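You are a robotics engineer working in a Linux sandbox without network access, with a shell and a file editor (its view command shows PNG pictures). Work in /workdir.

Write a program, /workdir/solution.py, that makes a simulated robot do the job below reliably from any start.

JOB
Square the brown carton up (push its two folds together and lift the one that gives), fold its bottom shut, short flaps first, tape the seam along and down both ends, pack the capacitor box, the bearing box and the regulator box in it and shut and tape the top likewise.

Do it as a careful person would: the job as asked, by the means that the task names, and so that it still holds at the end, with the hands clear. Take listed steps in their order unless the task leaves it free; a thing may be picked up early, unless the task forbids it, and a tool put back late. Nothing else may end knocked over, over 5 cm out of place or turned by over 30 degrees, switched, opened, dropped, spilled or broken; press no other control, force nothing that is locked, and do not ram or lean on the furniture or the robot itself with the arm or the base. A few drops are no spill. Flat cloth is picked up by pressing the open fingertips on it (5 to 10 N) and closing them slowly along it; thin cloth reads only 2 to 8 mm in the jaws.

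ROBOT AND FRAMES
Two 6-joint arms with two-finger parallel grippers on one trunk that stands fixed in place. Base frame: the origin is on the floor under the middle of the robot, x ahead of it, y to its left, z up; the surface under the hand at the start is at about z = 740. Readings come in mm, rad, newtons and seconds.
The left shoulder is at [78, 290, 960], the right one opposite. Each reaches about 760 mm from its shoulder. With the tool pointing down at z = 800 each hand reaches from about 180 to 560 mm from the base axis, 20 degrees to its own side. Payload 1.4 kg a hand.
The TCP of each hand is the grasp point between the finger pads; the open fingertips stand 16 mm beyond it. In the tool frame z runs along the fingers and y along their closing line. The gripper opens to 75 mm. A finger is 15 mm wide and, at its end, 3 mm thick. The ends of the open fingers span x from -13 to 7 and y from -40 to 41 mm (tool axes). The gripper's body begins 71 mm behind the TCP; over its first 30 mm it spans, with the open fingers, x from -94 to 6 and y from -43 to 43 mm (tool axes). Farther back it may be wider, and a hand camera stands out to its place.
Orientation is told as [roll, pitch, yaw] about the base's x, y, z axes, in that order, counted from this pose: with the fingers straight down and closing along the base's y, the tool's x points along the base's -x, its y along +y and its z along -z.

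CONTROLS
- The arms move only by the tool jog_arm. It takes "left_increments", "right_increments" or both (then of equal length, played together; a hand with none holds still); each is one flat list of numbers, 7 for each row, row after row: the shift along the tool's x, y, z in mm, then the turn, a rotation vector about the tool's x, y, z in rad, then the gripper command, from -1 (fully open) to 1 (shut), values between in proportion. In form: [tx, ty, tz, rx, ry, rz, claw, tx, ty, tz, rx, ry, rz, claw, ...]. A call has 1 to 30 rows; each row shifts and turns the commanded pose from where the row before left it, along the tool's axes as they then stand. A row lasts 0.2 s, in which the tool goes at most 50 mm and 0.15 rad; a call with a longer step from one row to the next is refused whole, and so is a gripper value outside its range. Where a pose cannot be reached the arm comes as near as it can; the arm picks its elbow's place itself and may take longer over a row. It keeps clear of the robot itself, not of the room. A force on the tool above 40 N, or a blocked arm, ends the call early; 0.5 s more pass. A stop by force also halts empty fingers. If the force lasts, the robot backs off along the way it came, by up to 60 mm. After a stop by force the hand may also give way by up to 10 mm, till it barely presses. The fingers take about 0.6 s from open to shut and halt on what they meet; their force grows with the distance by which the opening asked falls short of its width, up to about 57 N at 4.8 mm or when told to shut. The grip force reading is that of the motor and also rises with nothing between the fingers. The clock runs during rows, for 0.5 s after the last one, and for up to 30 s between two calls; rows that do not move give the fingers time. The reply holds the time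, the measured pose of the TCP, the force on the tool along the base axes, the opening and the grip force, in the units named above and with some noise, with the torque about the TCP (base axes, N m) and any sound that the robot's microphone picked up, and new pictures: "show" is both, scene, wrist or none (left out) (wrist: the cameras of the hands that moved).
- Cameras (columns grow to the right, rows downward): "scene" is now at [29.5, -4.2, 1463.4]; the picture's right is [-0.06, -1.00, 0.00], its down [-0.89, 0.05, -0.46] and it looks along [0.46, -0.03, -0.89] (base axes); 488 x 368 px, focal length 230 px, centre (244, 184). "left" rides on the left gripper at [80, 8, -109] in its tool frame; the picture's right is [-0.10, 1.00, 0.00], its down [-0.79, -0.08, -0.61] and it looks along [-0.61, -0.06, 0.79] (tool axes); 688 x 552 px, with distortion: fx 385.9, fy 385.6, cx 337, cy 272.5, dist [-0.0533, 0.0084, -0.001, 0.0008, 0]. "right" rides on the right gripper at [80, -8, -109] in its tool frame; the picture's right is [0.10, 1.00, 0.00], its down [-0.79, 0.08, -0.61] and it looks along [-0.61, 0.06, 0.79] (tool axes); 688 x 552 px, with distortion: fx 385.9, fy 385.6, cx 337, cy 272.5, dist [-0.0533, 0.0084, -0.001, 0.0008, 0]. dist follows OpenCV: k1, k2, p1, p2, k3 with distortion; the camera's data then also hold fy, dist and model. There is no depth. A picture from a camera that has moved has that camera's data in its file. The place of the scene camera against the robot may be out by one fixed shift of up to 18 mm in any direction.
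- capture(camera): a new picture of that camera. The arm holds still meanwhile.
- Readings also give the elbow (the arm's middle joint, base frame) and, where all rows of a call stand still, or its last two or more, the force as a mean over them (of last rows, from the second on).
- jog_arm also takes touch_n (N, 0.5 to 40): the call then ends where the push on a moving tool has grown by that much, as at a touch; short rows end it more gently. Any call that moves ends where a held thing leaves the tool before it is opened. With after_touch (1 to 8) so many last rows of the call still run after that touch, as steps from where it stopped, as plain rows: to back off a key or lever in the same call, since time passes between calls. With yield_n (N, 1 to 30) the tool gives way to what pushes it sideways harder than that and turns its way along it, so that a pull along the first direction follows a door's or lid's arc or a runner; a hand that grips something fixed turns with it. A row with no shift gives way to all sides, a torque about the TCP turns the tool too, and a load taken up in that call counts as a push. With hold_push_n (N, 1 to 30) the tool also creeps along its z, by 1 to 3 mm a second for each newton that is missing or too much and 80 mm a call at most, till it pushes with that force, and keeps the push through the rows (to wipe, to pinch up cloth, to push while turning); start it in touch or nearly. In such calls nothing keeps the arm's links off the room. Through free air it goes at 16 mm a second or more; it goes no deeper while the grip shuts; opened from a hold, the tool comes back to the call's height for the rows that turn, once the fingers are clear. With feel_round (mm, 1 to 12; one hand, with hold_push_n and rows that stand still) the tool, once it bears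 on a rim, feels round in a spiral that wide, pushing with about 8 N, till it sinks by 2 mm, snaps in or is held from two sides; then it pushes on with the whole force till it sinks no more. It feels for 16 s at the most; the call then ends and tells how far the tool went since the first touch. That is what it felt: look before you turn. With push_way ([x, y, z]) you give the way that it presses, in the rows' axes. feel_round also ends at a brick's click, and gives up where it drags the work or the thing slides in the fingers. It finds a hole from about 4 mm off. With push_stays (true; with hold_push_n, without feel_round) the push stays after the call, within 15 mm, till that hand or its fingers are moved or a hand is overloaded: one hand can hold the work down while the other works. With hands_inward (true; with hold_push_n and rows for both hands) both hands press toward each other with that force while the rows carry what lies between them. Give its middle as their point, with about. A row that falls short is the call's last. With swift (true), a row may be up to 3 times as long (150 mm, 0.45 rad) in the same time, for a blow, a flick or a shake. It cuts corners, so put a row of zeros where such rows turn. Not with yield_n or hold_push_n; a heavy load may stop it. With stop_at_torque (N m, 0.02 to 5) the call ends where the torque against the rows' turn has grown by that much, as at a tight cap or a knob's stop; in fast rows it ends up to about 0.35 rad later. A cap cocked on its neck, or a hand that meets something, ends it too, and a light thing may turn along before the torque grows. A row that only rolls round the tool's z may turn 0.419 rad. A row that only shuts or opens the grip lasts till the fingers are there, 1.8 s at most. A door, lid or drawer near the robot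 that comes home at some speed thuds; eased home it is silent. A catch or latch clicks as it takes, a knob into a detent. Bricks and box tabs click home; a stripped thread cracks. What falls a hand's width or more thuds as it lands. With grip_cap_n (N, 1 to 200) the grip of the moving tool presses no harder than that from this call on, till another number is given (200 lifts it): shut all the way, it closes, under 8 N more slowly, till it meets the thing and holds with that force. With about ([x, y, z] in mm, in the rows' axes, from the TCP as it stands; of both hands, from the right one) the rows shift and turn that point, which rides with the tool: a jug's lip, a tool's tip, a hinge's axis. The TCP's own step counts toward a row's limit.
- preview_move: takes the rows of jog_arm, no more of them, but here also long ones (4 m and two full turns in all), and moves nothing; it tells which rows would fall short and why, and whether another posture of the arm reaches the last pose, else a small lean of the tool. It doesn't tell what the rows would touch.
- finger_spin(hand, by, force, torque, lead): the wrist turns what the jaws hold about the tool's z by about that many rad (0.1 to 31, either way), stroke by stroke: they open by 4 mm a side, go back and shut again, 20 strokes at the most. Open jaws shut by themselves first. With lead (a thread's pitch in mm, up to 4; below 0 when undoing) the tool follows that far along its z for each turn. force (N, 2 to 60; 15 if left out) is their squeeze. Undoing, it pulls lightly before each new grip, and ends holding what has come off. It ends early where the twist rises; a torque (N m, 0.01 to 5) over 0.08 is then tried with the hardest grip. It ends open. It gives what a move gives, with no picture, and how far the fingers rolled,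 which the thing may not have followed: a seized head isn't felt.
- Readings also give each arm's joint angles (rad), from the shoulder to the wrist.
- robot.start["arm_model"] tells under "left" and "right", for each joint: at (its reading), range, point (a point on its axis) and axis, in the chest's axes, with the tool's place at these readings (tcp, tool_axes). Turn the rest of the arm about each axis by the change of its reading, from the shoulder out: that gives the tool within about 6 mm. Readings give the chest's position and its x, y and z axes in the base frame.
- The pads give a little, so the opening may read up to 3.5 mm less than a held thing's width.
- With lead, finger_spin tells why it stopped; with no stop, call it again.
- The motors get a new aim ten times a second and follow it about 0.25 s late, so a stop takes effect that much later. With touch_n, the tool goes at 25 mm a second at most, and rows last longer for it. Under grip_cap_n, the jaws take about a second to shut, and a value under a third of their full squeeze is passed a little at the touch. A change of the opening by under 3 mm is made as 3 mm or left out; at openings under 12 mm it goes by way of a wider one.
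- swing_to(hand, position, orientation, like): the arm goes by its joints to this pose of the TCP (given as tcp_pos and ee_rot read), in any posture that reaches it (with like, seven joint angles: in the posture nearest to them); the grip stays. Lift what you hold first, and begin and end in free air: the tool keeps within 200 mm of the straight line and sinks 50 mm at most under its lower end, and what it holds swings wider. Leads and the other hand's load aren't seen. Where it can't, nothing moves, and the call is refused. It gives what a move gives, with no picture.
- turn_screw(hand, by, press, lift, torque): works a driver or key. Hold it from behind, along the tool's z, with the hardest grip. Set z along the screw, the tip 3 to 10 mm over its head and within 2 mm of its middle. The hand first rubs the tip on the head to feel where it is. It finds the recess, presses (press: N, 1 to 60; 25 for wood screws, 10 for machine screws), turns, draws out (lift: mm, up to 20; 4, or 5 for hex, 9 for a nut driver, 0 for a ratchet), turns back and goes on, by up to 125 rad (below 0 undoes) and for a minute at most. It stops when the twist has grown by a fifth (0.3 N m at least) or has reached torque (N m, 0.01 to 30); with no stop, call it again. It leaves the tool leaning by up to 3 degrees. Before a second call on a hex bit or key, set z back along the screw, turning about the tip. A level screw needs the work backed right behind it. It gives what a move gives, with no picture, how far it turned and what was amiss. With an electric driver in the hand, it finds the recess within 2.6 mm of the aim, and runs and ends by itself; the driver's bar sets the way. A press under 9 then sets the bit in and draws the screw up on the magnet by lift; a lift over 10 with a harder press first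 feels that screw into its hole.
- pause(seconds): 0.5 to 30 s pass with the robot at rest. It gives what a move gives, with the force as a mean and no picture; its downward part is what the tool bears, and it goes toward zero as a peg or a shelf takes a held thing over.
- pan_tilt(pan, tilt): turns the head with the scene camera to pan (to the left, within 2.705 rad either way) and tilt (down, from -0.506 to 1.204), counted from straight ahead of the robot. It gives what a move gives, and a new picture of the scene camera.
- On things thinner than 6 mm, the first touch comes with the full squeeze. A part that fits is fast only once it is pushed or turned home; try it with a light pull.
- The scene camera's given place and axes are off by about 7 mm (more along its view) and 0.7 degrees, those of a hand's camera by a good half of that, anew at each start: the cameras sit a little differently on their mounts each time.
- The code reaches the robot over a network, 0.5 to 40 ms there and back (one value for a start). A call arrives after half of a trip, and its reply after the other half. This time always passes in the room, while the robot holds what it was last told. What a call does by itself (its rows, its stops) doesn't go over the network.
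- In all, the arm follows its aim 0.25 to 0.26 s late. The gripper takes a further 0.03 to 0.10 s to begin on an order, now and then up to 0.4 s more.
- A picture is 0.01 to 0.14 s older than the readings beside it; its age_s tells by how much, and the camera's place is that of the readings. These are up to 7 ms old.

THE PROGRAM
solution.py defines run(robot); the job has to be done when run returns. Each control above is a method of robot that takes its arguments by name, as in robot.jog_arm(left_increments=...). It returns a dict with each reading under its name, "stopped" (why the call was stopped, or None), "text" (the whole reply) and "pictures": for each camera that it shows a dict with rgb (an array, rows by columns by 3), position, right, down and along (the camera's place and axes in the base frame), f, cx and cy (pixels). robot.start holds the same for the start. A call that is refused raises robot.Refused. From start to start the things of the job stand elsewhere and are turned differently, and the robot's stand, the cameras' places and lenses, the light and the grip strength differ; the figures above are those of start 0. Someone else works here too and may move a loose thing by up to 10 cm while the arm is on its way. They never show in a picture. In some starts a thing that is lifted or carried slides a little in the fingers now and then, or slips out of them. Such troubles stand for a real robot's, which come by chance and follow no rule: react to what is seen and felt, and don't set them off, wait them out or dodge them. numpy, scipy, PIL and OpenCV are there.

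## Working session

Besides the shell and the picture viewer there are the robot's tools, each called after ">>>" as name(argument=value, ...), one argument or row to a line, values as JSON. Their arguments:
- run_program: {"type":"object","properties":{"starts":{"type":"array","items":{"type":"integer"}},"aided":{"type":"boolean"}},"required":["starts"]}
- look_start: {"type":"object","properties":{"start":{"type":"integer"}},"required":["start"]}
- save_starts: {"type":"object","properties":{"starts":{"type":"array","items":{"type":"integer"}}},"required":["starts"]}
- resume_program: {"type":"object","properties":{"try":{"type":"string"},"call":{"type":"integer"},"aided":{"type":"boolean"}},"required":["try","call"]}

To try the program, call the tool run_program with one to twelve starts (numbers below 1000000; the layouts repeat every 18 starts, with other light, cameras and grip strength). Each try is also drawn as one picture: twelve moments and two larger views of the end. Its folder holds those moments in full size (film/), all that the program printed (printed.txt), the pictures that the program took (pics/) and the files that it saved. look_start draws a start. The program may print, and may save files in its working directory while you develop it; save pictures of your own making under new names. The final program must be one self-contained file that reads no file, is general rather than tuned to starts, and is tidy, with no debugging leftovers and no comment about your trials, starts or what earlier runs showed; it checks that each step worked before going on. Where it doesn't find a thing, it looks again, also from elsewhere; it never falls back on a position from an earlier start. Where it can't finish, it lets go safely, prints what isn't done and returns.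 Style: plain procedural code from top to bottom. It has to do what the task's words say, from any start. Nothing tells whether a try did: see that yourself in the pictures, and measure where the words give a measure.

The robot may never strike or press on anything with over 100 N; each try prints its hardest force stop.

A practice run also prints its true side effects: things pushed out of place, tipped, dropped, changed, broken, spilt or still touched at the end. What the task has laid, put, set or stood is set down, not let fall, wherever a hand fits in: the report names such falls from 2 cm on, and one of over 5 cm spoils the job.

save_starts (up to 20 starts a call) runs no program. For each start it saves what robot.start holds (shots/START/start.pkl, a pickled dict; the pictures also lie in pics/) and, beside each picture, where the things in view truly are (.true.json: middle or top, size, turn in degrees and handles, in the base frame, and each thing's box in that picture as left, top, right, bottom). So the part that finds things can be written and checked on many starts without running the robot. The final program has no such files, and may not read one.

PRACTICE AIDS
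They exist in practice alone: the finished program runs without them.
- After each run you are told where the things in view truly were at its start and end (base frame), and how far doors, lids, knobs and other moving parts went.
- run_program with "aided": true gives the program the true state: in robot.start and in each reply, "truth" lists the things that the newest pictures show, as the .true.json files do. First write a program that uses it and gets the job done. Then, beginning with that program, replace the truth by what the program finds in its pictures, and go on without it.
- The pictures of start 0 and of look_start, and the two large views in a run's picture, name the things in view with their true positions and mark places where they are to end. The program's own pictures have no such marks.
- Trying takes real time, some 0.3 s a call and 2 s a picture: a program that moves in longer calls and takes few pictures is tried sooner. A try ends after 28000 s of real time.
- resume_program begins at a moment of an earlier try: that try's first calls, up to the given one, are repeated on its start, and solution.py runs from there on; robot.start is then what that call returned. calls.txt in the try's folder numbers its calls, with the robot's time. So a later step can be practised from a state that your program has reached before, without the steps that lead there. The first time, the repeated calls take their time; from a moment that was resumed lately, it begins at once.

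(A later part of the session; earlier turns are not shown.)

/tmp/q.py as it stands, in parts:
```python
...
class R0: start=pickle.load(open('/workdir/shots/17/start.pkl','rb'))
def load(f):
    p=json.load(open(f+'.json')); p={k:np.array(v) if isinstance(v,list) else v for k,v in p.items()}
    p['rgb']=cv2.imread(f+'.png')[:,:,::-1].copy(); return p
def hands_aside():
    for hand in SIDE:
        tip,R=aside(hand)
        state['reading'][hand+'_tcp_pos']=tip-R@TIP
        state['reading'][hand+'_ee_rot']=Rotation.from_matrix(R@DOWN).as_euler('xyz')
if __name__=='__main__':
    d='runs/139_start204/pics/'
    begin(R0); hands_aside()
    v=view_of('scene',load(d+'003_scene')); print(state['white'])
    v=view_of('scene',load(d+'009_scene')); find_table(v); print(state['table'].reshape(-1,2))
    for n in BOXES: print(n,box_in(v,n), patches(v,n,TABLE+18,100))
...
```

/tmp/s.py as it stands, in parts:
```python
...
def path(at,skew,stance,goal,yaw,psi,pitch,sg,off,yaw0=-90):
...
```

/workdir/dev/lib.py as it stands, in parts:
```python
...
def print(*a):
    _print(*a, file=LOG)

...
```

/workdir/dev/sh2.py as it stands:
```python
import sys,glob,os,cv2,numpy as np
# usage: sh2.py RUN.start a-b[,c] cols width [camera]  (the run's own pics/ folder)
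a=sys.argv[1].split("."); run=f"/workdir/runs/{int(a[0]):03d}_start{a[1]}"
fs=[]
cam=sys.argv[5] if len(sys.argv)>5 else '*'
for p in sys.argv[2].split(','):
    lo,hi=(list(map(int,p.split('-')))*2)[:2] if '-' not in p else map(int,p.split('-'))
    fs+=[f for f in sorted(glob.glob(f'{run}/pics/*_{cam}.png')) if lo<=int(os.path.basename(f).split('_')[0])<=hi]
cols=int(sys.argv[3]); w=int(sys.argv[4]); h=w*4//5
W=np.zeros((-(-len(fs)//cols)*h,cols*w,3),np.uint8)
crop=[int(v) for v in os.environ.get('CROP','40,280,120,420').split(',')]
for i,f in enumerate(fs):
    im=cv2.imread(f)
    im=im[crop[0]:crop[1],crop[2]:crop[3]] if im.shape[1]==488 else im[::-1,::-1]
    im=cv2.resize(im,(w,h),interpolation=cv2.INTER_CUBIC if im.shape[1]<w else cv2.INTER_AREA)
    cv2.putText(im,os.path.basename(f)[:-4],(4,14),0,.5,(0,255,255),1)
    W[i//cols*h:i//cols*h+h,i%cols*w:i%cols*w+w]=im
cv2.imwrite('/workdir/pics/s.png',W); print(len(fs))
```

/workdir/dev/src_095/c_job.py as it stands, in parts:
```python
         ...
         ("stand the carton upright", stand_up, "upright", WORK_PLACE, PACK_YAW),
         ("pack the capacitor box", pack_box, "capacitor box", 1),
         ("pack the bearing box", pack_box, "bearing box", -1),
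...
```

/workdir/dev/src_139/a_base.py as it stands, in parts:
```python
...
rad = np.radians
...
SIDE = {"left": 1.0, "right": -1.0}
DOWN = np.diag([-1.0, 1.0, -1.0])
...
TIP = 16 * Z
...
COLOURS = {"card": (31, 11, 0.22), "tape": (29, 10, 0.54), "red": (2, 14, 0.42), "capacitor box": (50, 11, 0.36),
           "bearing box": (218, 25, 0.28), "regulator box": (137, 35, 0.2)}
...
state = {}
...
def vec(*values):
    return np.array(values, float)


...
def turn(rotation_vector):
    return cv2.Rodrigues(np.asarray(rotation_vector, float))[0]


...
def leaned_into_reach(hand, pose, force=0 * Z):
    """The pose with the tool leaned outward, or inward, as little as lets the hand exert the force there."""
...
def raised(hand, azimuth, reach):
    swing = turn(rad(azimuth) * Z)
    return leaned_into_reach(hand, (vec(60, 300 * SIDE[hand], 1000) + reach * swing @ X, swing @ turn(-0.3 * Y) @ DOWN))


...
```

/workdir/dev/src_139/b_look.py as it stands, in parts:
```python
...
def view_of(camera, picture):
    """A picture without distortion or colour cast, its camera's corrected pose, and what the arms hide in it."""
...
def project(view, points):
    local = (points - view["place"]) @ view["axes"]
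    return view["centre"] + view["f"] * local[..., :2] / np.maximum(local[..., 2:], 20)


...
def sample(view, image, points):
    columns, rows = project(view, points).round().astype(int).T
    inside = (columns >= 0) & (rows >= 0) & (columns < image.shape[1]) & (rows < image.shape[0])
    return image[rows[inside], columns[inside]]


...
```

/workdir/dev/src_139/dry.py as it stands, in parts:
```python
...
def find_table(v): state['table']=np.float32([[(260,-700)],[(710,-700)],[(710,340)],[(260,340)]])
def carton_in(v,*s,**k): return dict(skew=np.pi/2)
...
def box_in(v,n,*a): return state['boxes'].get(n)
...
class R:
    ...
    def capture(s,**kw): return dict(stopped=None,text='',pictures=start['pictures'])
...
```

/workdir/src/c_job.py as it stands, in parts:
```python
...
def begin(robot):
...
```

View /workdir/pics/s.png

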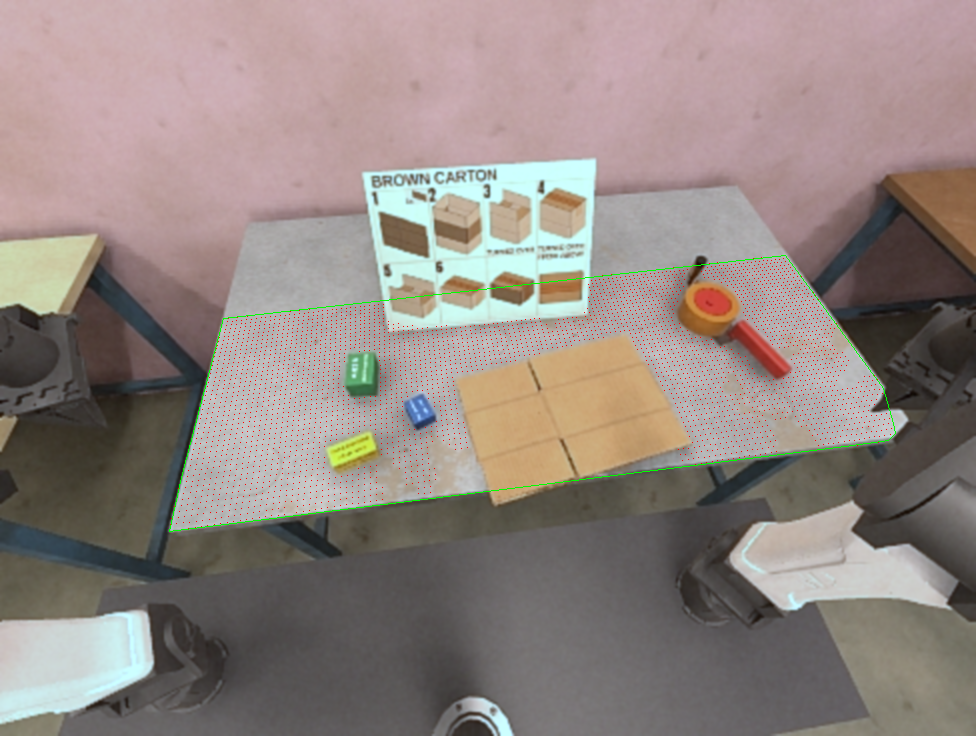

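```bash
cd /workdir; cat > /tmp/q2.py <<'E'
import sys; sys.argv=['x']
exec(open('/tmp/q.py').read().replace("__name__=='__main__'","0"))
def note(*a): pass
rows=[]
for d in sorted(glob.glob('runs/1[1-3][0-9]_start*/pics/')):
    if not os.path.exists(d+'009_scene.png') or not os.path.exists(d+'003_scene.png') or not os.path.exists(d+'010_left.png'): continue
    begin(R0); hands_aside()
    try:
        v=view_of('scene',load(d+'003_scene'))
        p=load(d+'009_scene'); v=view_of('scene',p); find_table(v)
        view_of('left',load(d+'010_left')); view_of('right',load(d+'011_right'))
    except Exception as e: print(d,e); continue
    COLOURS['capacitor box']=(60,21,0.36)
    b=box_in(v,'capacitor box')
    if not b: print(d,'none'); continue
    pts=vec(*itertools.product(range(-30,31,5),range(-14,15,4),[36]))@turn(b[1]*Z).T+b[0]
    h=np.median(sample(v,v['hsv'],pts),axis=0); raw=np.median(sample(v,v['rgb'],pts),axis=0)*state['white']['scene']
    c=carton_in(v); pts=vec(*itertools.product(range(-60,61,10),range(-40,41,10),[8]))+c['at']
    hc=np.median(sample(v,v['hsv'],pts),axis=0); rc=np.median(sample(v,v['rgb'],pts),axis=0)*state['white']['scene']
    rows.append((h[0],d[5:-6],[state['white'][k].round().astype(int).tolist() for k in('scene','left','right')],h.round(2),raw.round(),hc.round(2),rc.round()))
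rows.sort(key=lambda r:r[0])
np.set_printoptions(suppress=True)
print(len(rows))
for r in rows[:3]+rows[-12:]: print(*r[1:])
E
python3 /tmp/q2.py; sed -n 300,405p src/c_job.py
```

```text
runs/119_start124/pics/ [Errno 2] No such file or directory: 'runs/119_start124/pics/011_right.json'
143
114_start108 [[120, 128, 130], [133, 145, 147], [156, 163, 164]] [45.5   0.71  1.5 ] [180. 161.  55.] [30.82  0.44  1.16] [140. 118.  85.]
139_start200 [[131, 144, 149], [141, 151, 154], [132, 139, 143]] [45.59  0.72  1.53] [200. 183.  66.] [30.35  0.43  1.17] [154. 133.  99.]
114_start105 [[120, 137, 151], [124, 133, 137], [121, 127, 131]] [45.63  0.7   1.53] [183. 177.  74.] [29.89  0.44  1.04] [125. 111.  88.]
139_start203 [[169, 172, 165], [157, 165, 158], [173, 179, 174]] [52.3   0.63  1.45] [245. 231.  89.] [32.25  0.43  1.06] [179. 147. 101.]
132_start171 [[171, 172, 165], [153, 153, 145], [161, 167, 161]] [52.36  0.69  1.39] [237. 219.  73.] [32.14  0.42  1.15] [196. 159. 110.]
119_start135 [[172, 173, 170], [166, 172, 174], [166, 178, 182]] [53.15  0.6   1.43] [247. 233.  96.] [31.63  0.41  1.17] [202. 163. 117.]
131_start164 [[162, 164, 151], [175, 178, 168], [173, 176, 164]] [53.4   0.54  1.39] [224. 215.  97.] [31.92  0.42  1.21] [196. 160. 106.]
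124_start124 [[162, 159, 149], [149, 151, 146], [185, 179, 168]] [53.52  0.61  1.49] [242. 222.  90.] [32.55  0.43  1.19] [193. 152. 102.]
139_start199 [[161, 157, 143], [135, 142, 136], [163, 162, 150]] [53.66  0.65  1.48] [239. 221.  75.] [32.45  0.43  1.16] [187. 147.  95.]
120_start124 [[162, 159, 149], [149, 151, 147], [186, 181, 170]] [53.68  0.61  1.49] [242. 222.  90.] [32.6   0.43  1.19] [193. 152. 102.]
136_start193 [[182, 190, 188], [139, 145, 145], [192, 209, 209]] [53.78  0.69  1.34] [245. 240.  81.] [31.12  0.41  1.14] [209. 175. 127.]
124_start138 [[188, 186, 180], [189, 185, 176], [179, 179, 175]] [56.79  0.54  1.31] [246. 236. 109.] [31.53  0.41  1.16] [219. 175. 123.]
137_start186 [[195, 193, 182], [186, 183, 173], [256, 256, 250]] [57.05  0.61  1.24] [241. 232.  90.] [32.16  0.42  1.14] [222. 178. 120.]
136_start186 [[195, 194, 182], [185, 183, 173], [256, 256, 250]] [57.69  0.6   1.25] [243. 236.  91.] [32.29  0.42  1.14] [222. 178. 121.]
139_start204 [[223, 176, 151], [158, 158, 154], [160, 169, 165]] [72.01  0.66  1.26] [247. 222.  66.] [33.17  0.42  1.13] [252. 162.  99.]
    carton = state["carton"]
    return np.linalg.norm(carton["at"] - site["at"]) < limit and abs(carton["yaw"] - site["yaw"]) < limit / 150


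# ---------------------------------------------------------------- flaps

def rim_height():
    """Height of the long flaps' hinges on the side that is up."""
    return TABLE + HEIGHT + (FLAP if state["carton"]["stance"] == "inverted" else BOARD / 2)


def long_hinge(side):
    """Middle of the hinge of the far (side 1) or the near (side -1) long flap."""
    carton, (along, across) = state["carton"], carton_axes()
    wall = WIDTH * blend(along, across, np.degrees(carton["skew"]))
    return carton["at"] + side * (wall + BOARD * across) / 2 + (rim_height() - TABLE) * Z


def hold_near_flap(holder):
    """Pinches the near long flap and slides the carton to the work place by it. Returns the hand's pose."""
    def hold(hinge, toward):
        return hinge - HOLD_BACK * toward + 48 * Z, axes(toward - Z, -toward)

    look_at_carton()
    carton, toward = state["carton"], SIDE[holder] * carton_axes()[0]
    pinch = hold(long_hinge(-1), toward)
    move({holder: route(holder, shifted(pinch, 70 * Z - 30 * toward)) + [shifted(pinch, 55 * Z)]}, opening=55)
    confirm_carton()
    move({holder: [pinch]}, step=28)
    take_hold(holder, "long flap", BOARD)
    carton.update(at=WORK_PLACE, yaw=-np.pi / 2)
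    pinch = hold(WORK_PLACE + (rim_height() - TABLE) * Z - (WIDTH + BOARD) / 2 * X, -SIDE[holder] * Y)
    move({holder: [pinch, loaded(holder, pinch, -4 * Z)]}, step=20)
    carton.update(carton_in(look("scene")) or {})
    return pinch


def fold_short_flap(holder, pusher, tilt):
    """One hand holds the carton; the other pushes the short flap on its side as far past shut as it goes."""
    pinch = hold_near_flap(holder)
    carton, (along, across) = state["carton"], carton_axes()
    out, loose = SIDE[holder] * along, not carton["floor"] and carton["flaps"]["right"] < LOCKING_FOLD
    hinge = long_hinge(-1) + (LENGTH + BOARD) / 2 * out + (WIDTH + BOARD) / 2 * across - BOARD * Z

    # A loose carton is pushed close to the held wall, so that the flap folds before the walls skew.
    def push(angle):
        outward = blend(out, Z, max(angle, 0))
        tip = hinge + PUSH_RADIUS * (np.cos(rad(max(angle, 0))) * Z - np.sin(rad(angle)) * out) + 4 * outward
        nearer = np.interp(angle, (25, 65, 120), (20 + (16 + state["push correction"]) * loose, 20, 8))
        facing = blend(out, -across, np.interp(angle, (25, 65), (8 * loose, 0)))
        return tip - nearer * across, axes(blend(-Z, -facing, np.interp(angle, (10, 100, 165), (45, 33, 3))), facing)

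    # The long flap is held leaning outward, or it would bar the short one.
    def hold(force):
        R = turn(rad(tilt) * along)
        return loaded(holder, (pinch[0] + 48 * (R @ Z - Z), R @ pinch[1]), force)

    move({pusher: route(pusher, shifted(push(-60), 40 * out + 10 * Z)) + [push(-55)], holder: [hold(-4 * Z)]})
    hinge += carton_offset(pusher)[0]
    move({pusher: [push(-14)]}, step=12, opening=45)
    if loose:
        hinge += edge_offset(look(pusher), hinge + 45 * Z - (WIDTH / 2 + BOARD + 2) * across, -across)
        move({pusher: [push(-13)]})
        settle(pusher, push(-13))
    reach = hinge - pose_of(holder)[0]
    angle, force, radial, stalls = -5.0, 1.5, 0.0, 0
    while angle < 175 and stalls < (1 if angle > 145 else 5):
        goal = min(angle + 14, 185)
        press = force * blend(out, Z, max(angle, 0))
        state["opening"][pusher] = np.interp(goal, (50, 85), (45, 15))
        move({pusher: [loaded(pusher, push(goal), radial * blend(Z, -out, angle) - press)],
              holder: [hold(0.8 * press * (1, 1, 0) - 4 * Z)]}, step=12)
        hinge[:2] = (pose_of(holder)[0] + reach)[:2]
        arm = pose_of(pusher)[0] - 4 * blend(out, Z, max(angle, 0)) - hinge
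        reached = 90 - np.degrees(np.arctan2(arm[2], -arm @ out))
        note("F %.1f %.1f angle %.0f r %.0f" % (force, radial, reached, np.hypot(arm @ out, arm[2])))
        force = np.clip(force + 0.1 * (goal + 3 - reached), 0, 10)
        radial = np.clip(0.7 * radial + 0.15 * (PUSH_RADIUS - np.hypot(arm @ out, arm[2])), -3, 3)
        angle, stalls = max(angle, reached), (stalls + 1) * (reached < angle + 3)
    note("folded", pusher, round(angle), tilt)
    back = [push(a) for a in np.linspace(angle, min(angle, 75), 4)]
    move({pusher: back + [shifted(push(min(angle, 60)), 30 * Z + 60 * out)], holder: [hold(-2 * Z)]}, step=25)
    move({holder: [pinch]})
    grip(holder, 45)
    move({holder: [shifted(pinch, 65 * Z)]})
    step_aside("left", "right")

    # A push that ends halfway has only skewed the loose walls, and the next one keeps closer to the held wall.
    if loose and angle < 130:
        state["push correction"] = np.clip(state["push correction"] + (6 if angle > 58 else -4), -8, 14)
    else:
        carton["flaps"][pusher] = min(max(carton["flaps"][pusher], KEPT_FOLD * angle), 90)


def fold_short_flaps():
    """Folds the right short flap till it holds the carton square, then both far enough past shut to stay level."""
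    flaps = state["carton"]["flaps"]
    for tilt in (5, 5, 5, 9, 9, 9, 12):
        holder, pusher = ("left", "right") if flaps["right"] < max(LOCKING_FOLD, flaps["left"]) else ("right", "left")
        if flaps[pusher] < 83:
            fold_short_flap(holder, pusher, tilt)
            look_at_carton()
            if abs(state["carton"]["skew"] - np.pi / 2) > rad(13):
                flaps.update(left=0.0, right=10.0)
    require(min(flaps["left"], flaps["right"]) > 77, "a short flap does not stay folded")
```

```bash
cd /workdir; python3 dev/sh2.py 139.204 24-31 4 330 left
```

```text
4
```

View /workdir/pics/s.png

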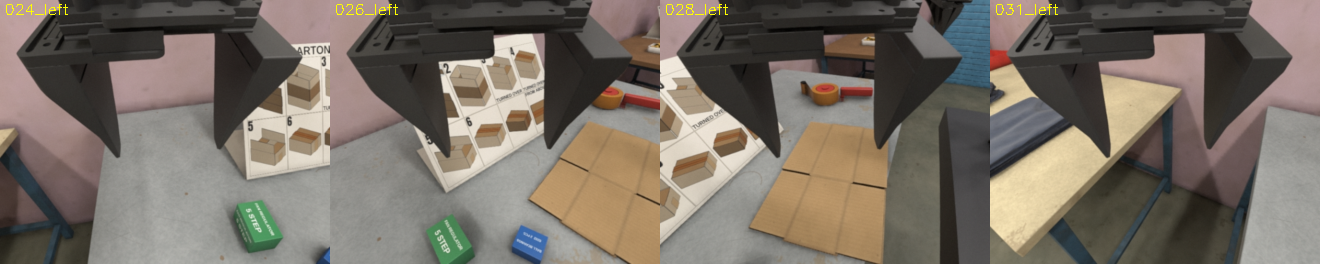

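```bash
cd /workdir; cat > /tmp/q3.py <<'E'
import sys; sys.argv=['x']
exec(open('/tmp/q.py').read().replace("__name__=='__main__'","0"))
def cam(hand,pose):
    s=SIDE[hand]; tip,R=pose; tcp=tip-R@TIP
    A=np.column_stack([(-0.10*s,1,0),(-0.79,-0.08*s,-0.61),(-0.61,-0.06*s,0.79)])
    return dict(place=tcp+R@(80,8*s,-109),axes=R@A,f=386,centre=np.array([337,272.]))
def cover(hand,poses):
    xs=range(620,219,-40); ys=range(460,-801,-30)
    for x in xs:
        row=''
        for y in ys:
            n=0
            for p in poses:
                u,v=project(cam(hand,p),vec(x,y,760))
                n+= 45<u<640 and 235<v<510
            row+=str(n) if n else '.'
        print(x,row)
def raised2(hand,azimuth,reach,tilt,h):
    swing = turn(rad(azimuth) * Z)
    return leaned_into_reach(hand, (vec(60, 300 * SIDE[hand], h) + reach * swing @ X, swing @ turn(-tilt * Y) @ DOWN))
cover('left',[raised('left',a,420) for a in (0,-30,-55,40)])
for reach,tilt in ((275,0.3),(275,0),(230,0)):
    P=[raised2('left',a,reach,tilt,1020) for a in (10,-30,-55)]
    print(reach,tilt,[np.degrees(np.arccos(-p[1][2,2])).round() for p in P]); cover('left',P)
E
python3 /tmp/q3.py; grep -n "raised(" src/*.py; ls runs/139_start206/pics | wc -l; ls runs/139_start206/pics | grep -E "right.png" | sort -n | tr '\n' ' ' | sed 's/_right.png//g' | cut -c1-700
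```

```text
620 ...................111222222222222222222222
580 .....................1122222222222222222111
540 .......................22222222222222111111
500 ........................1222222222111111111
460 .........................122221111111111111
420 ..........................11111111111111111
380 ..........................11111111111111111
340 ...........................1111111111111111
300 ............................111111111111111
260 ............................111111111111111
220 .............................11111111111111
275 0.3 [np.float64(17.0), np.float64(17.0), np.float64(17.0)]
620 .............111112222222222222222222222222
580 ..............11112222222222222222222222222
540 ................111222222222222222222222222
500 ..................1122222222222222222222211
460 ....................22222222222222222211111
420 .....................2222222222222211111111
380 ......................122222222211111111111
340 ......................111222211111111111111
300 .......................11111111111111111111
260 ........................1111111111111111111
220 .........................111111111111111111
275 0 [np.float64(10.0), np.float64(10.0), np.float64(10.0)]
620 1111111112222223222222222222222222222222222
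580 1111111111122211222222222222222222222222222
540 .............111222222222222222222222222222
500 ..............11122222222222222222222222211
460 ................112222222222222222222211111
420 ..................2222222222222222211111111
380 ...................122222222222211111111111
340 ....................11222222211111111111111
300 .....................1122221111111111111111
260 .....................1111111111111111111111
220 ......................111111111111111111111
230 0 [np.float64(10.0), np.float64(10.0), np.float64(10.0)]
620 1111112222222333322222222222222222222222222
580 1111111122222233322222222222222222222222222
540 1111111111222223222222222222222222222222222
500 ............1112222222222222222222222222222
460 ..............11222222222222222222222222111
420 ...............1122222222222222222222111111
380 .................12222222222222222111111111
340 ..................1222222222222111111111111
300 ...................112222222211111111111111
260 ....................11122211111111111111111
220 ....................11111111111111111111111
src/a_base.py:311:def raised(hand, azimuth, reach):
src/a_base.py:318:    return raised(hand, 20 if hand == "left" else -55, 275)
src/b_look.py:293:        move({hand: route(hand, raised(hand, SIDE[hand] * azimuth, 420))}, opening=75)
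788
000 011 101 103 136 138 197 207 231 241 250 259 268 277 286 352 446 671 692 713 734 756 777 798 828 849 870 891 912 933 954 984 1005 1026 1047 1068 1089 1110 1140 1161 1182 1203 1224 1245 1266 1296 1317 1338 1359 1380 1401 1422 1452 1473 1494 1515 1536 1557 1578 1608 1629 1650 1671 1692 1713 1734 1758 
```

View /workdir/runs/139_start206/film.png

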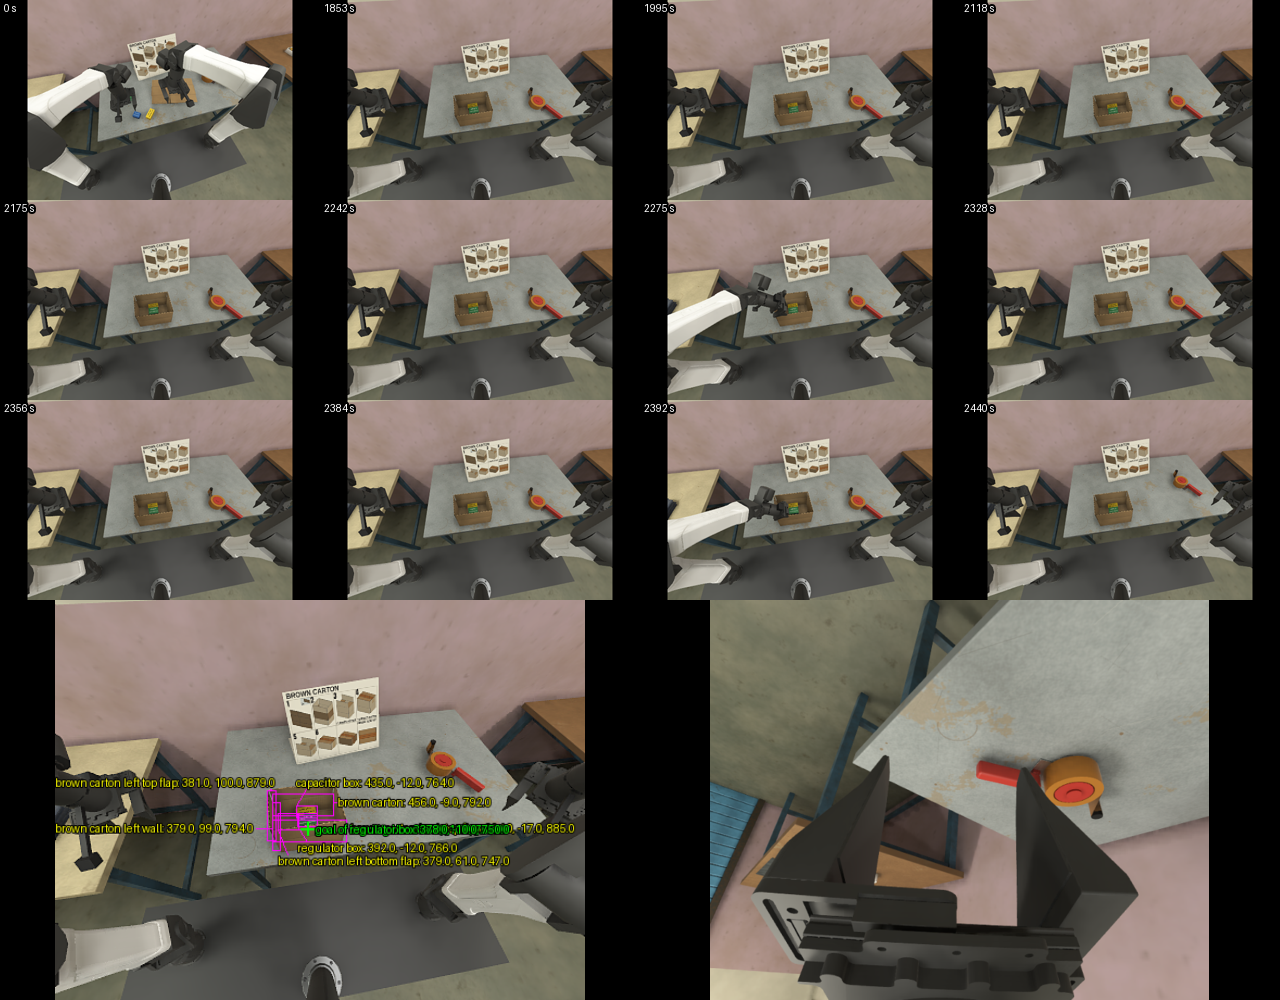

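```bash
cd /workdir; sed -i 's/235<v<510/40<v<320/' /tmp/q3.py; python3 /tmp/q3.py | cut -c1-34 | pr -4 -t -w 150; sed -n 660,694p runs/139_start206/calls.txt | tr '\n' ';'; python3 dev/sh2.py 139.206 660-693 4 330
```

```text
620 221111122222222332222222222222   620 111122222222233322222222221...	  620 1111222222222333222111........   620 11122222222233333111..........
580 221111112222222322222222222222   580 1111222222223332222222222222..	  580 11112222222233332222211.......   580 111222222223333332211.........
540 221111111222223222222222222222   540 11112222222333322222222222221.	  540 11112222222333322222222.......   540 1112222222333333222211........
500 1.........12221222222222222222   500 111122222223332222222222222221	  500 1111222222333322222222221.....   500 1112222223333332222222........
460 .............11122222222222222   460 111112222223322222222222222222	  460 11122222233333222222222221....   460 111222222333333222222221......
420 ...............122222222222111   420 111111122223322222222222222222	  420 1111122222333222222222222211..   420 11122222333333222222222211....
380 .................2222222111111   380 1111111..111222222222222222222	  380 111111122223322222222222221111   380 111112222333332222222222211...
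340 ..................122111111111   340 ...........1122222222222222221	  340 1111.....11222222222222222211.   340 11111122223332222222222221111.
300 ...................11111111111   300 .............22222222222221111	  300 ...........12222222222222221..   300 1111111.112222222222222222111.
260 ...................11111111111   260 ..............1222222221111111	  260 .............222222222221111..   260 ..........12222222222222221...
220 ....................1111111111   220 ...............122221111111111	  220 ..............122222211111111.   220 ............222222222221111...
275 0.3 [np.float64(17.0), np.floa   275 0 [np.float64(10.0), np.float6	  230 0 [np.float64(10.0), np.float6
660 1008.4 s jog_arm;661 1008.4 s capture;662 1009.9 s jog_arm;663 1011.1 s jog_arm;664 1012.0 s jog_arm;665 1012.8 s jog_arm;666 1013.6 s jog_arm;667 1014.4 s jog_arm;668 1016.7 s jog_arm;669 1017.5 s jog_arm;670 1018.6 s jog_arm;671 1019.6 s jog_arm;672 1023.9 s jog_arm;673 1024.0 s capture;674 1024.2 s capture;675 1028.2 s jog_arm;676 1028.2 s capture;677 1029.4 s jog_arm;678 1030.5 s jog_arm;679 1031.7 s jog_arm;680 1031.7 s capture;681 1036.6 s jog_arm;682 1036.7 s capture;683 1038.2 s jog_arm;684 1039.4 s jog_arm;685 1040.1 s jog_arm;686 1040.9 s jog_arm;687 1041.8 s jog_arm;688 1042.6 s jog_arm;689 1044.7 s jog_arm;690 1045.5 s jog_arm;691 1046.6 s jog_arm;692 1047.6 s jog_arm;693 1052.0 s jog_arm;694 1052.0 s capture;10
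```

View /workdir/pics/s.png

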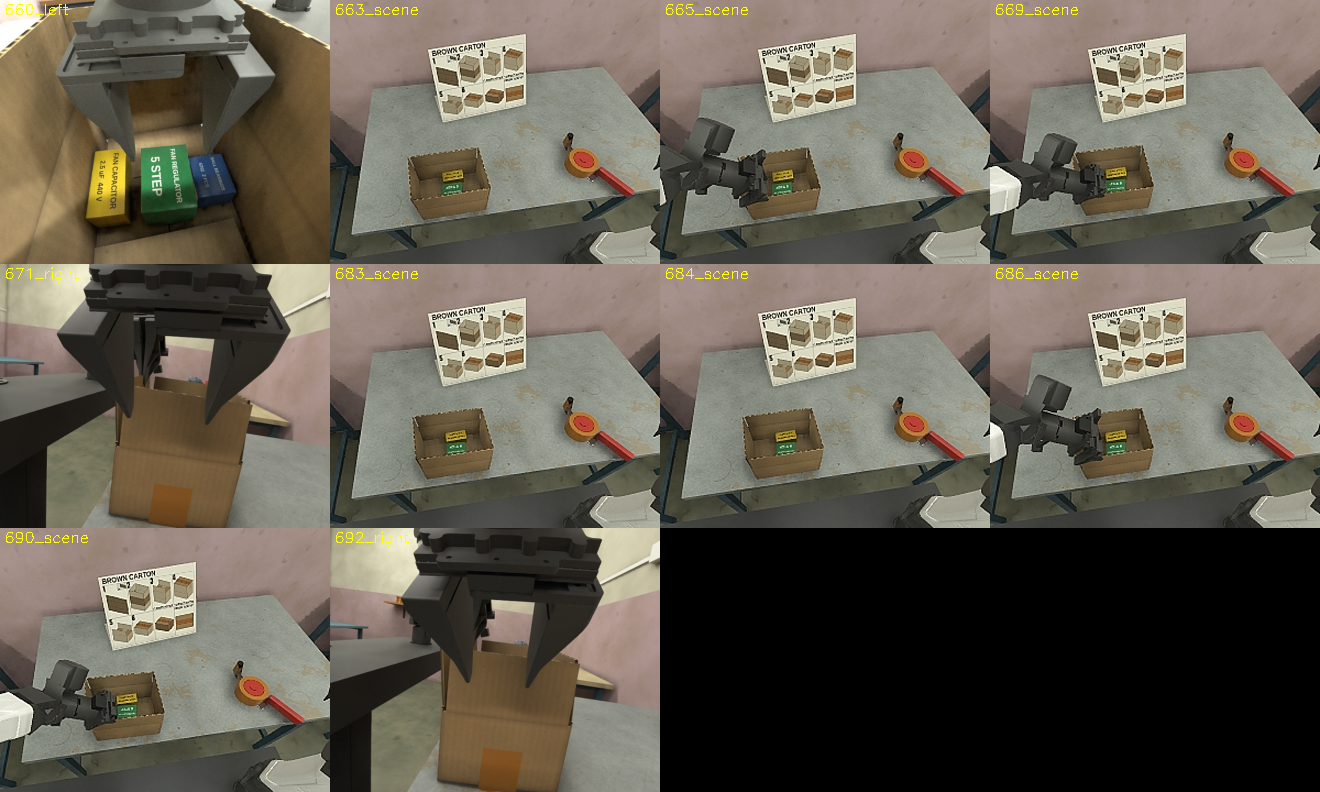

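```bash
cd /workdir; cat dev/probe.py; cat src/mk; sed -n 1,196p src/devwrap.py
```

```text
def run(robot):
    print(robot.start["text"][:1500])
    for c in ("scene","left","right"):
        robot.capture(camera=c)
#!/bin/bash
# ./mk [count] [run call]...
cd /workdir/src
C=${1:-99}; shift; R=""
while [ -n "$1" ]; do n=${1/./_start}; R="$R('$n',$2),"; shift 2; done
(cat a_base.py b_look.py c_job.py devwrap.py $EXTRA; echo "RESUME=[$R]; COUNT=$C") > ../solution.py
[ -z "$NODRY" ] && python3 dry.py $V


import sys, pickle, time, os, traceback
np.set_printoptions(precision=1, suppress=True, linewidth=200)
DEV = {"n": 0, "truth": {}, "all": {}, "dry": False, "theta": np.pi / 2}
LOG = open("log.txt", "a", buffering=1) if "/runs/" in os.getcwd() else None


def log(*a):
    print(*a, file=LOG)


def take_truth(r):
    if "truth" in r:
        DEV["truth"] = {t["name"].replace("brown carton ", ""): t for t in r["truth"]}
        DEV["all"].update(DEV["truth"])


_ask = ask
def ask(control, **kw):
    r = _ask(control, **kw)
    DEV["n"] += 1
    take_truth(r)
    std = ('tcp_pos', 'ee_rot', '_ft_', 'finger_', 'joint angles', 'elbow', 'chest', 'head', 'time', 'joints allow', 'pictures', 'stops so far', 'mean force')
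    extra = [l for l in r["text"].split("\n") if not any(s in l.split(':')[0] for s in std) and l != 'heard: rip']
    if extra and control == "jog_arm":
        log("  ##", DEV["n"], extra)
    if not DEV["dry"]:
        for c, p in (r.get("pictures") or {}).items():
            cv2.imwrite(f"c{DEV['n']:04d}_{c}.png", p["rgb"][:, :, ::-1])
        dump(control, {c: {k: v for k, v in p.items() if k != 'rgb'} for c, p in (r.get("pictures") or {}).items()})
    return r


def dump(kind, extra):
    keep = {k: v for k, v in state.items() if k != "robot" and (kind == "step" or k not in ("clutter", "bare table"))}
    with open("states.pkl", "ab") as f:
        pickle.dump((DEV["n"], kind, keep, DEV, extra), f)


def true_walls(theta):
    d = vec(np.cos(theta), 0, np.sin(theta)); n = vec(np.sin(theta), 0, -np.cos(theta))
    return {"front": (-75 * d, X, -Z, 110, 50.3), "back": (75 * d, X, Z, 110, 50.3), "left": (-110 * X, d, -n, 75, 46.8), "right": (110 * X, d, n, 75, 46.8)}


def true_carton(T=None):
    T = T or DEV["truth"]
    for k in ("left wall", "right wall", "back wall"):
        if k in T:
            DEV["theta"] = rad(T[k]["now"] if k != "back wall" else 180 - T[k]["now"])
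    th = DEV["theta"]
    A, B = [], []
    for k, (m, a, n, hl, hh) in true_walls(th).items():
        t = T.get("brown carton" if k == "front" else k + " wall")
        if t:
            A.append(m + 1.75 * n); B.append(t["centre"])
            if "axis" in t:
                A.append(m + 1.75 * n - 100 * Y); B.append(vec(*t["centre"]) + 100 * vec(*t["axis"]))
        for e, s in (("top", 1), ("bottom", -1)):
            t = T.get(f"{k} {e} flap")
            if t:
                p = m + 1.75 * n + s * hh * Y
                A.append(p); B.append(t["pivot"])
                A.append(p + 100 * np.cross(s * Y, -n)); B.append(vec(*t["pivot"]) + 100 * vec(*t["axis"]))
                A.append(p + 38.4 * (s * Y * np.cos(rad(t["now"])) - n * np.sin(rad(t["now"])))); B.append(t["centre"])
    if len(A) < 3:
        return None
    A, B = np.array(A), np.array(B, float)
    R = Rotation.align_vectors(B - B.mean(0), A - A.mean(0))[0].as_matrix()
    return B.mean(0) - R @ A.mean(0), R, th


def true_state(T=None):
    cc = true_carton(T)
    if cc is None:
        return {}
    c, C, th = cc
    if C[2, 2] > .7:
        c = c + C @ true_walls(th)["front"][0]
    elif C[2, 2] < -.7:
        c = c + C @ true_walls(th)["back"][0]; th = np.pi - th
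    elif C[2, 1] > .7:
        th = np.pi - th
    return dict(at=vec(*c[:2], TABLE), yaw=np.arctan2(C[1, 0], C[0, 0]), skew=th)


def true_gun():
    t = DEV["truth"].get("red tape gun")
    if not t or DEV["dry"]:
        return None
    p, R = pose_of("right"); G = R @ GUN_GRASP[1].T
    a, b = unit(G @ vec(93.5, 17, 0)), unit(vec(*t["centre"]) - t["handles"][0])
    return vec(*t["centre"]), turn(np.cross(a, b)) @ G


def wrap(name, after):
    f = globals()[name]
    def g(*a, **k):
        r = f(*a, **k)
        if not DEV["dry"] and DEV["truth"]:
            try: after(r, *a, **k)
            except Exception as e: log("  (log failed)", name, repr(e))
        return r
    globals()[name] = g


def _carton(r, view, *st, **k):
    T = true_state()
    if not r or not T: return log("  v carton", DEV["n"], r and "no truth")
    e = np.r_[(r["at"] - T["at"])[:2], np.degrees([r["yaw"] - T["yaw"], r["skew"] - T["skew"]])]
    if np.hypot(*e[:2]) > 12 or abs(e[2]) > 3.5 or abs(e[3]) > 8: log("  v carton", DEV["n"], e.round())


def _box(r, view, name, floor=0):
    t = DEV["truth"].get(name)
    if not r: return log("  v", name, DEV["n"], "unseen")
    if t:
        e = np.r_[(r[0] - t["centre"])[:2], np.degrees(wrapped(r[1] - rad(t["yaw"]), np.pi))]
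        DEV["was"] = vec(*t["centre"])
        if np.hypot(*e[:2]) > 14 or abs(e[2]) > 9 or tuple(r[2]) != BOXES[name]: log("  v", name, DEV["n"], "f%.0f" % view["f"], e.round(), r[2])


def _gun(r, view):
    t = DEV["truth"].get("red tape gun")
    if not r: return log("  v gun", DEV["n"], "unseen")
    if t:
        e = np.r_[r[0] - t["centre"], np.degrees(wrapped(heading(r[1]) - rad(t["yaw"])))]
        if np.linalg.norm(e[:3]) > 18 or abs(e[3]) > 7: log("  v gun", DEV["n"], "f%.0f" % view["f"], e.round(), r[1][2].round(1), t["centre"], t["yaw"], t.get("tilt"))


wrap("carton_in", _carton); wrap("box_in", _box); wrap("gun_in", _gun)


def note(*a):
    if not DEV["dry"] and a and str(a[0])[:2] in ("F ", "sp") and a[0] != "spread":
        return
    if DEV["dry"]:
        return
    T = DEV["truth"]; cc = true_carton(); more = []
    if cc:
        c, C, th = cc
        brief = a and a[0] in ("roll", "offset", "tape")
        more = ["| w=%.0f" % np.degrees(th), " ".join(sorted("".join(w[0] for w in k.split()[1::-1]) + f"={t['now']:.0f}" for k, t in T.items() if "flap" in k and abs(t['now']) > 1.5 and not (C[2, 1] > .7 and 'bottom' in k and abs(t['now'] - 90) < 3))),
                c.round(), "yaw %.0f" % np.degrees(np.arctan2(C[1, 0], C[0, 0]))]
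        if abs(C[2]).max() < .9995:
            more += ["tilt", np.degrees(np.arcsin(C[2].clip(-1, 1))).round()]
        for k in BOXES:
            if k in T and np.linalg.norm(T[k]["centre"] - c) < 100 and DEV["step"][:4] in ("pack", "fold", "retu") and a and a[0][0] != "F":
                more += [k[:3], (C.T @ (T[k]["centre"] - c)).round(), "%.0f/%.0f" % (np.degrees(wrapped(rad(T[k]["yaw"]) - np.arctan2(C[1, 0], C[0, 0]), np.pi)), T[k].get("tilt", 0))]
        if brief:
            more = [c[:2].round()]
        if a and a[0] in ("roll", "sighted"):
            B = np.array([C[:, 0], np.cross(Z, C[:, 0]), Z]); top = c + 52 * Z; g = true_gun()
            p, R = pose_of("right"); G = R @ state["gun in hand"][1].T
            more += ["roller", (B @ (p + G @ (ROLLER - state["gun in hand"][0]) - top)).round(), "lean %.0f" % np.degrees(np.arctan2(G[:, 0] @ B[0], -G[2, 0]))]
            if g:
                more += ["true", (B @ (g[0] + g[1] @ ROLLER - top)).round()]
    if a and a[0] == "held" and T:
        more = [(T[a[1]]["centre"] - DEV["was"]).round()]
    if a and a[0] == "gun held" and T:
        g = true_gun(); more = [(g[1].T @ (pose_of("right")[0] - g[0]) - GUN_GRASP[0]).round()]
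    log(" ", DEV["n"], *[round(x, 2) if isinstance(x, float) else x for x in a], *more)


def run(robot):
    begin(robot)
    take_truth(robot.start)
    first = 0
    if RESUME:
        found = []
        for folder, call in RESUME:
            with open(f"/workdir/runs/{folder}/states.pkl", "rb") as f:
                while True:
                    n, kind, s, d, extra = pickle.load(f)
                    if n > call:
                        found.append(best)
                        break
                    if kind == "step":
                        base, name = s, extra
                    best = (abs(s["reading"]["time"] - robot.start["time"]), dict(base, **s), d, name)
        _, s, d, extra = min(found, key=lambda x: x[0])
        state.update(s); DEV.update(d, dry=DEV["dry"])
        first = [st[0] for st in STEPS].index(extra)
    t0 = time.time()
    try:
        for i in range(first, min(len(STEPS), first + COUNT) + 1):
            name = STEPS[i][0] if i < len(STEPS) else "end"
            DEV["step"] = name
            if not DEV["dry"]:
                dump("step", name)
            note("==", name, "t=%.0f real=%.0f" % (state["reading"]["time"], time.time() - t0))
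            if i < min(len(STEPS), first + COUNT):
                attempt(*STEPS[i][1:])
    except Exception:
        log(" < ".join(f"{f.name}:{f.lineno}" for f in traceback.extract_tb(sys.exc_info()[2])[:0:-1]), repr(sys.exc_info()[1]))
        note("failed")
```

```bash
cd /workdir; cat > solution.py <<'E'
def run(robot):
    for k in ("left_tcp_pos","right_tcp_pos","right_ee_rot","right_ft_force","left_ft_force","right_finger_gap","left_finger_gap"): print(k, robot.start[k])
    r=robot.capture(camera="scene"); r2=robot.capture(camera="right"); robot.capture(camera="left")
    for t in r["truth"]+r2["truth"]:
        if "top flap" in t["name"]: print(t["name"],t["now"],t["centre"],t["pivot"])
E
```

```text
(no output)
```

>>> resume_program(
  try="139_start206",
  call=688,
  aided=true,
)

```text
start 206: the program ran to its end; ended at 1043 s after 3 calls; force stops 0; side effects: spares back top is still touched; spares right top is still touched; picture: runs/140_start206/film.png
truly, at the start (base frame, mm): brown carton middle [539.0, -193.0, 742.0], turned -103.0 degrees; capacitor box middle [351.0, -29.0, 758.0], turned 142.0 degrees; brown carton inside top [496.0, -183.0, 818.0], turned -103.0 degrees; bearing box middle [372.0, 69.0, 754.0], turned 58.0 degrees; regulator box middle [543.0, 102.0, 762.0], turned -100.0 degrees; brown carton front bottom flap middle [453.0, -173.0, 742.0], turned to 0.0 degrees (shut 90.0, open 0.0); brown carton left bottom flap middle [464.0, -140.0, 748.0], turned to 0.0 degrees (shut 90.0, open 0.0); brown carton back bottom flap middle [418.0, -319.0, 751.0], turned to 0.0 degrees (shut 90.0, open 0.0); brown carton right bottom flap middle [414.0, -354.0, 744.0], turned to -0.0 degrees (shut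 90.0, open 0.0); brown carton left wall middle [547.0, -159.0, 748.0], turned to 2.0 degrees (shut 90.0, open 0.0); brown carton back wall middle [505.0, -339.0, 751.0], turned to 178.0 degrees (shut 90.0, open 0.0); brown carton left top flap middle [630.0, -179.0, 748.0], turned to 0.0 degrees (shut 90.0, open 0.0); brown carton front top flap middle [626.0, -214.0, 742.0], turned to 0.0 degrees (shut 90.0, open 0.0); brown carton back top flap middle [591.0, -360.0, 751.0], turned to 0.0 degrees (shut 90.0, open 0.0)
truly, at the end (base frame, mm): brown carton middle [454.0, -3.0, 802.0], turned -88.0 degrees; capacitor box middle [436.0, -16.0, 772.0], turned 91.0 degrees; brown carton inside top [380.0, -5.0, 753.0], turned -88.0 degrees; regulator box middle [380.0, -16.0, 773.0], turned 86.0 degrees; brown carton right top flap middle [375.0, -119.0, 882.0], turned to 2.5 degrees (shut 90.0, open 0.0); brown carton back top flap middle [292.0, -15.0, 880.0], turned to -4.7 degrees (shut 90.0, open 0.0); brown carton left top flap middle [368.0, 104.0, 882.0], turned to -1.3 degrees (shut 90.0, open 0.0); brown carton right wall middle [381.0, -121.0, 797.0], turned to 87.4 degrees (shut 90.0, open 0.0); brown carton back wall middle [301.0, -14.0, 792.0], turned to 92.6 degrees (shut 90.0, open 0.0); brown carton front top flap middle [444.0, -4.0, 890.0], turned to 5.5 degrees (shut 90.0, open 0.0); brown carton right bottom flap middle [381.0, -82.0, 750.0], turned to 89.8 degrees (shut 90.0, open 0.0); brown carton back bottom flap middle [342.0, -13.0, 744.0], turned to 90.1 degrees (shut 90.0, open 0.0); red tape gun middle [369.0, -539.0, 769.0], turned 30.0 degrees
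truly, parts that move: brown carton front bottom flap turns from 90 (shut) to 0 (open) degrees: 0 at the start, -13 to 90.3 on the way, 90.1 at the end; brown carton left bottom flap turns from 90 (shut) to 0 (open) degrees: 0 at the start, 0 to 163.7 on the way, 89.8 at the end; brown carton back bottom flap turns from 90 (shut) to 0 (open) degrees: 0 at the start, -2.6 to 90.3 on the way, 90.1 at the end; brown carton right bottom flap turns from 90 (shut) to 0 (open) degrees: -0 at the start, -0.3 to 148.1 on the way, 89.8 at the end; brown carton left wall turns from 90 (shut) to 0 (open) degrees: 2 at the start, 2 to 135 on the way, 87.4 at the end; brown carton back wall turns from 90 (shut) to 0 (open) degrees: 178 at the start, 45 to 178 on the way, 92.6 at the end; brown carton left top flap turns from 90 (shut) to 0 (open) degrees: 0 at the start, -3.3 to 4 on the way, -1.3 at the end; brown carton front top flap turns from 90 (shut) to 0 (open) degrees: 0 at the start, -4.3 to 18.5 on the way, 5.5 at the end
left_tcp_pos [289.1, 38.7, 903.4]
right_tcp_pos [357.5, -140.2, 908.4]
right_ee_rot [-0.043, -0.735, 1.525]
right_ft_force [-4.0, -14.2, -0.5]
left_ft_force [0.6, 10.3, 7.6]
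right_finger_gap 44.5
left_finger_gap 2.7
brown carton right top flap 2.5 [375.0, -119.0, 882.0] [378.0, -121.0, 844.0]
brown carton back top flap -4.7 [292.0, -15.0, 880.0] [298.0, -14.0, 843.0]
brown carton left top flap -1.3 [368.0, 104.0, 882.0] [371.0, 103.0, 844.0]
brown carton front top flap 5.5 [444.0, -4.0, 890.0] [451.0, -3.0, 853.0]
brown carton right top flap 2.5 [375.0, -119.0, 882.0] [378.0, -121.0, 844.0]
brown carton back top flap -4.7 [292.0, -15.0, 880.0] [298.0, -14.0, 843.0]
brown carton left top flap -1.3 [368.0, 104.0, 882.0] [371.0, 103.0, 844.0]
brown carton front top flap 5.5 [444.0, -4.0, 890.0] [451.0, -3.0, 853.0]
```

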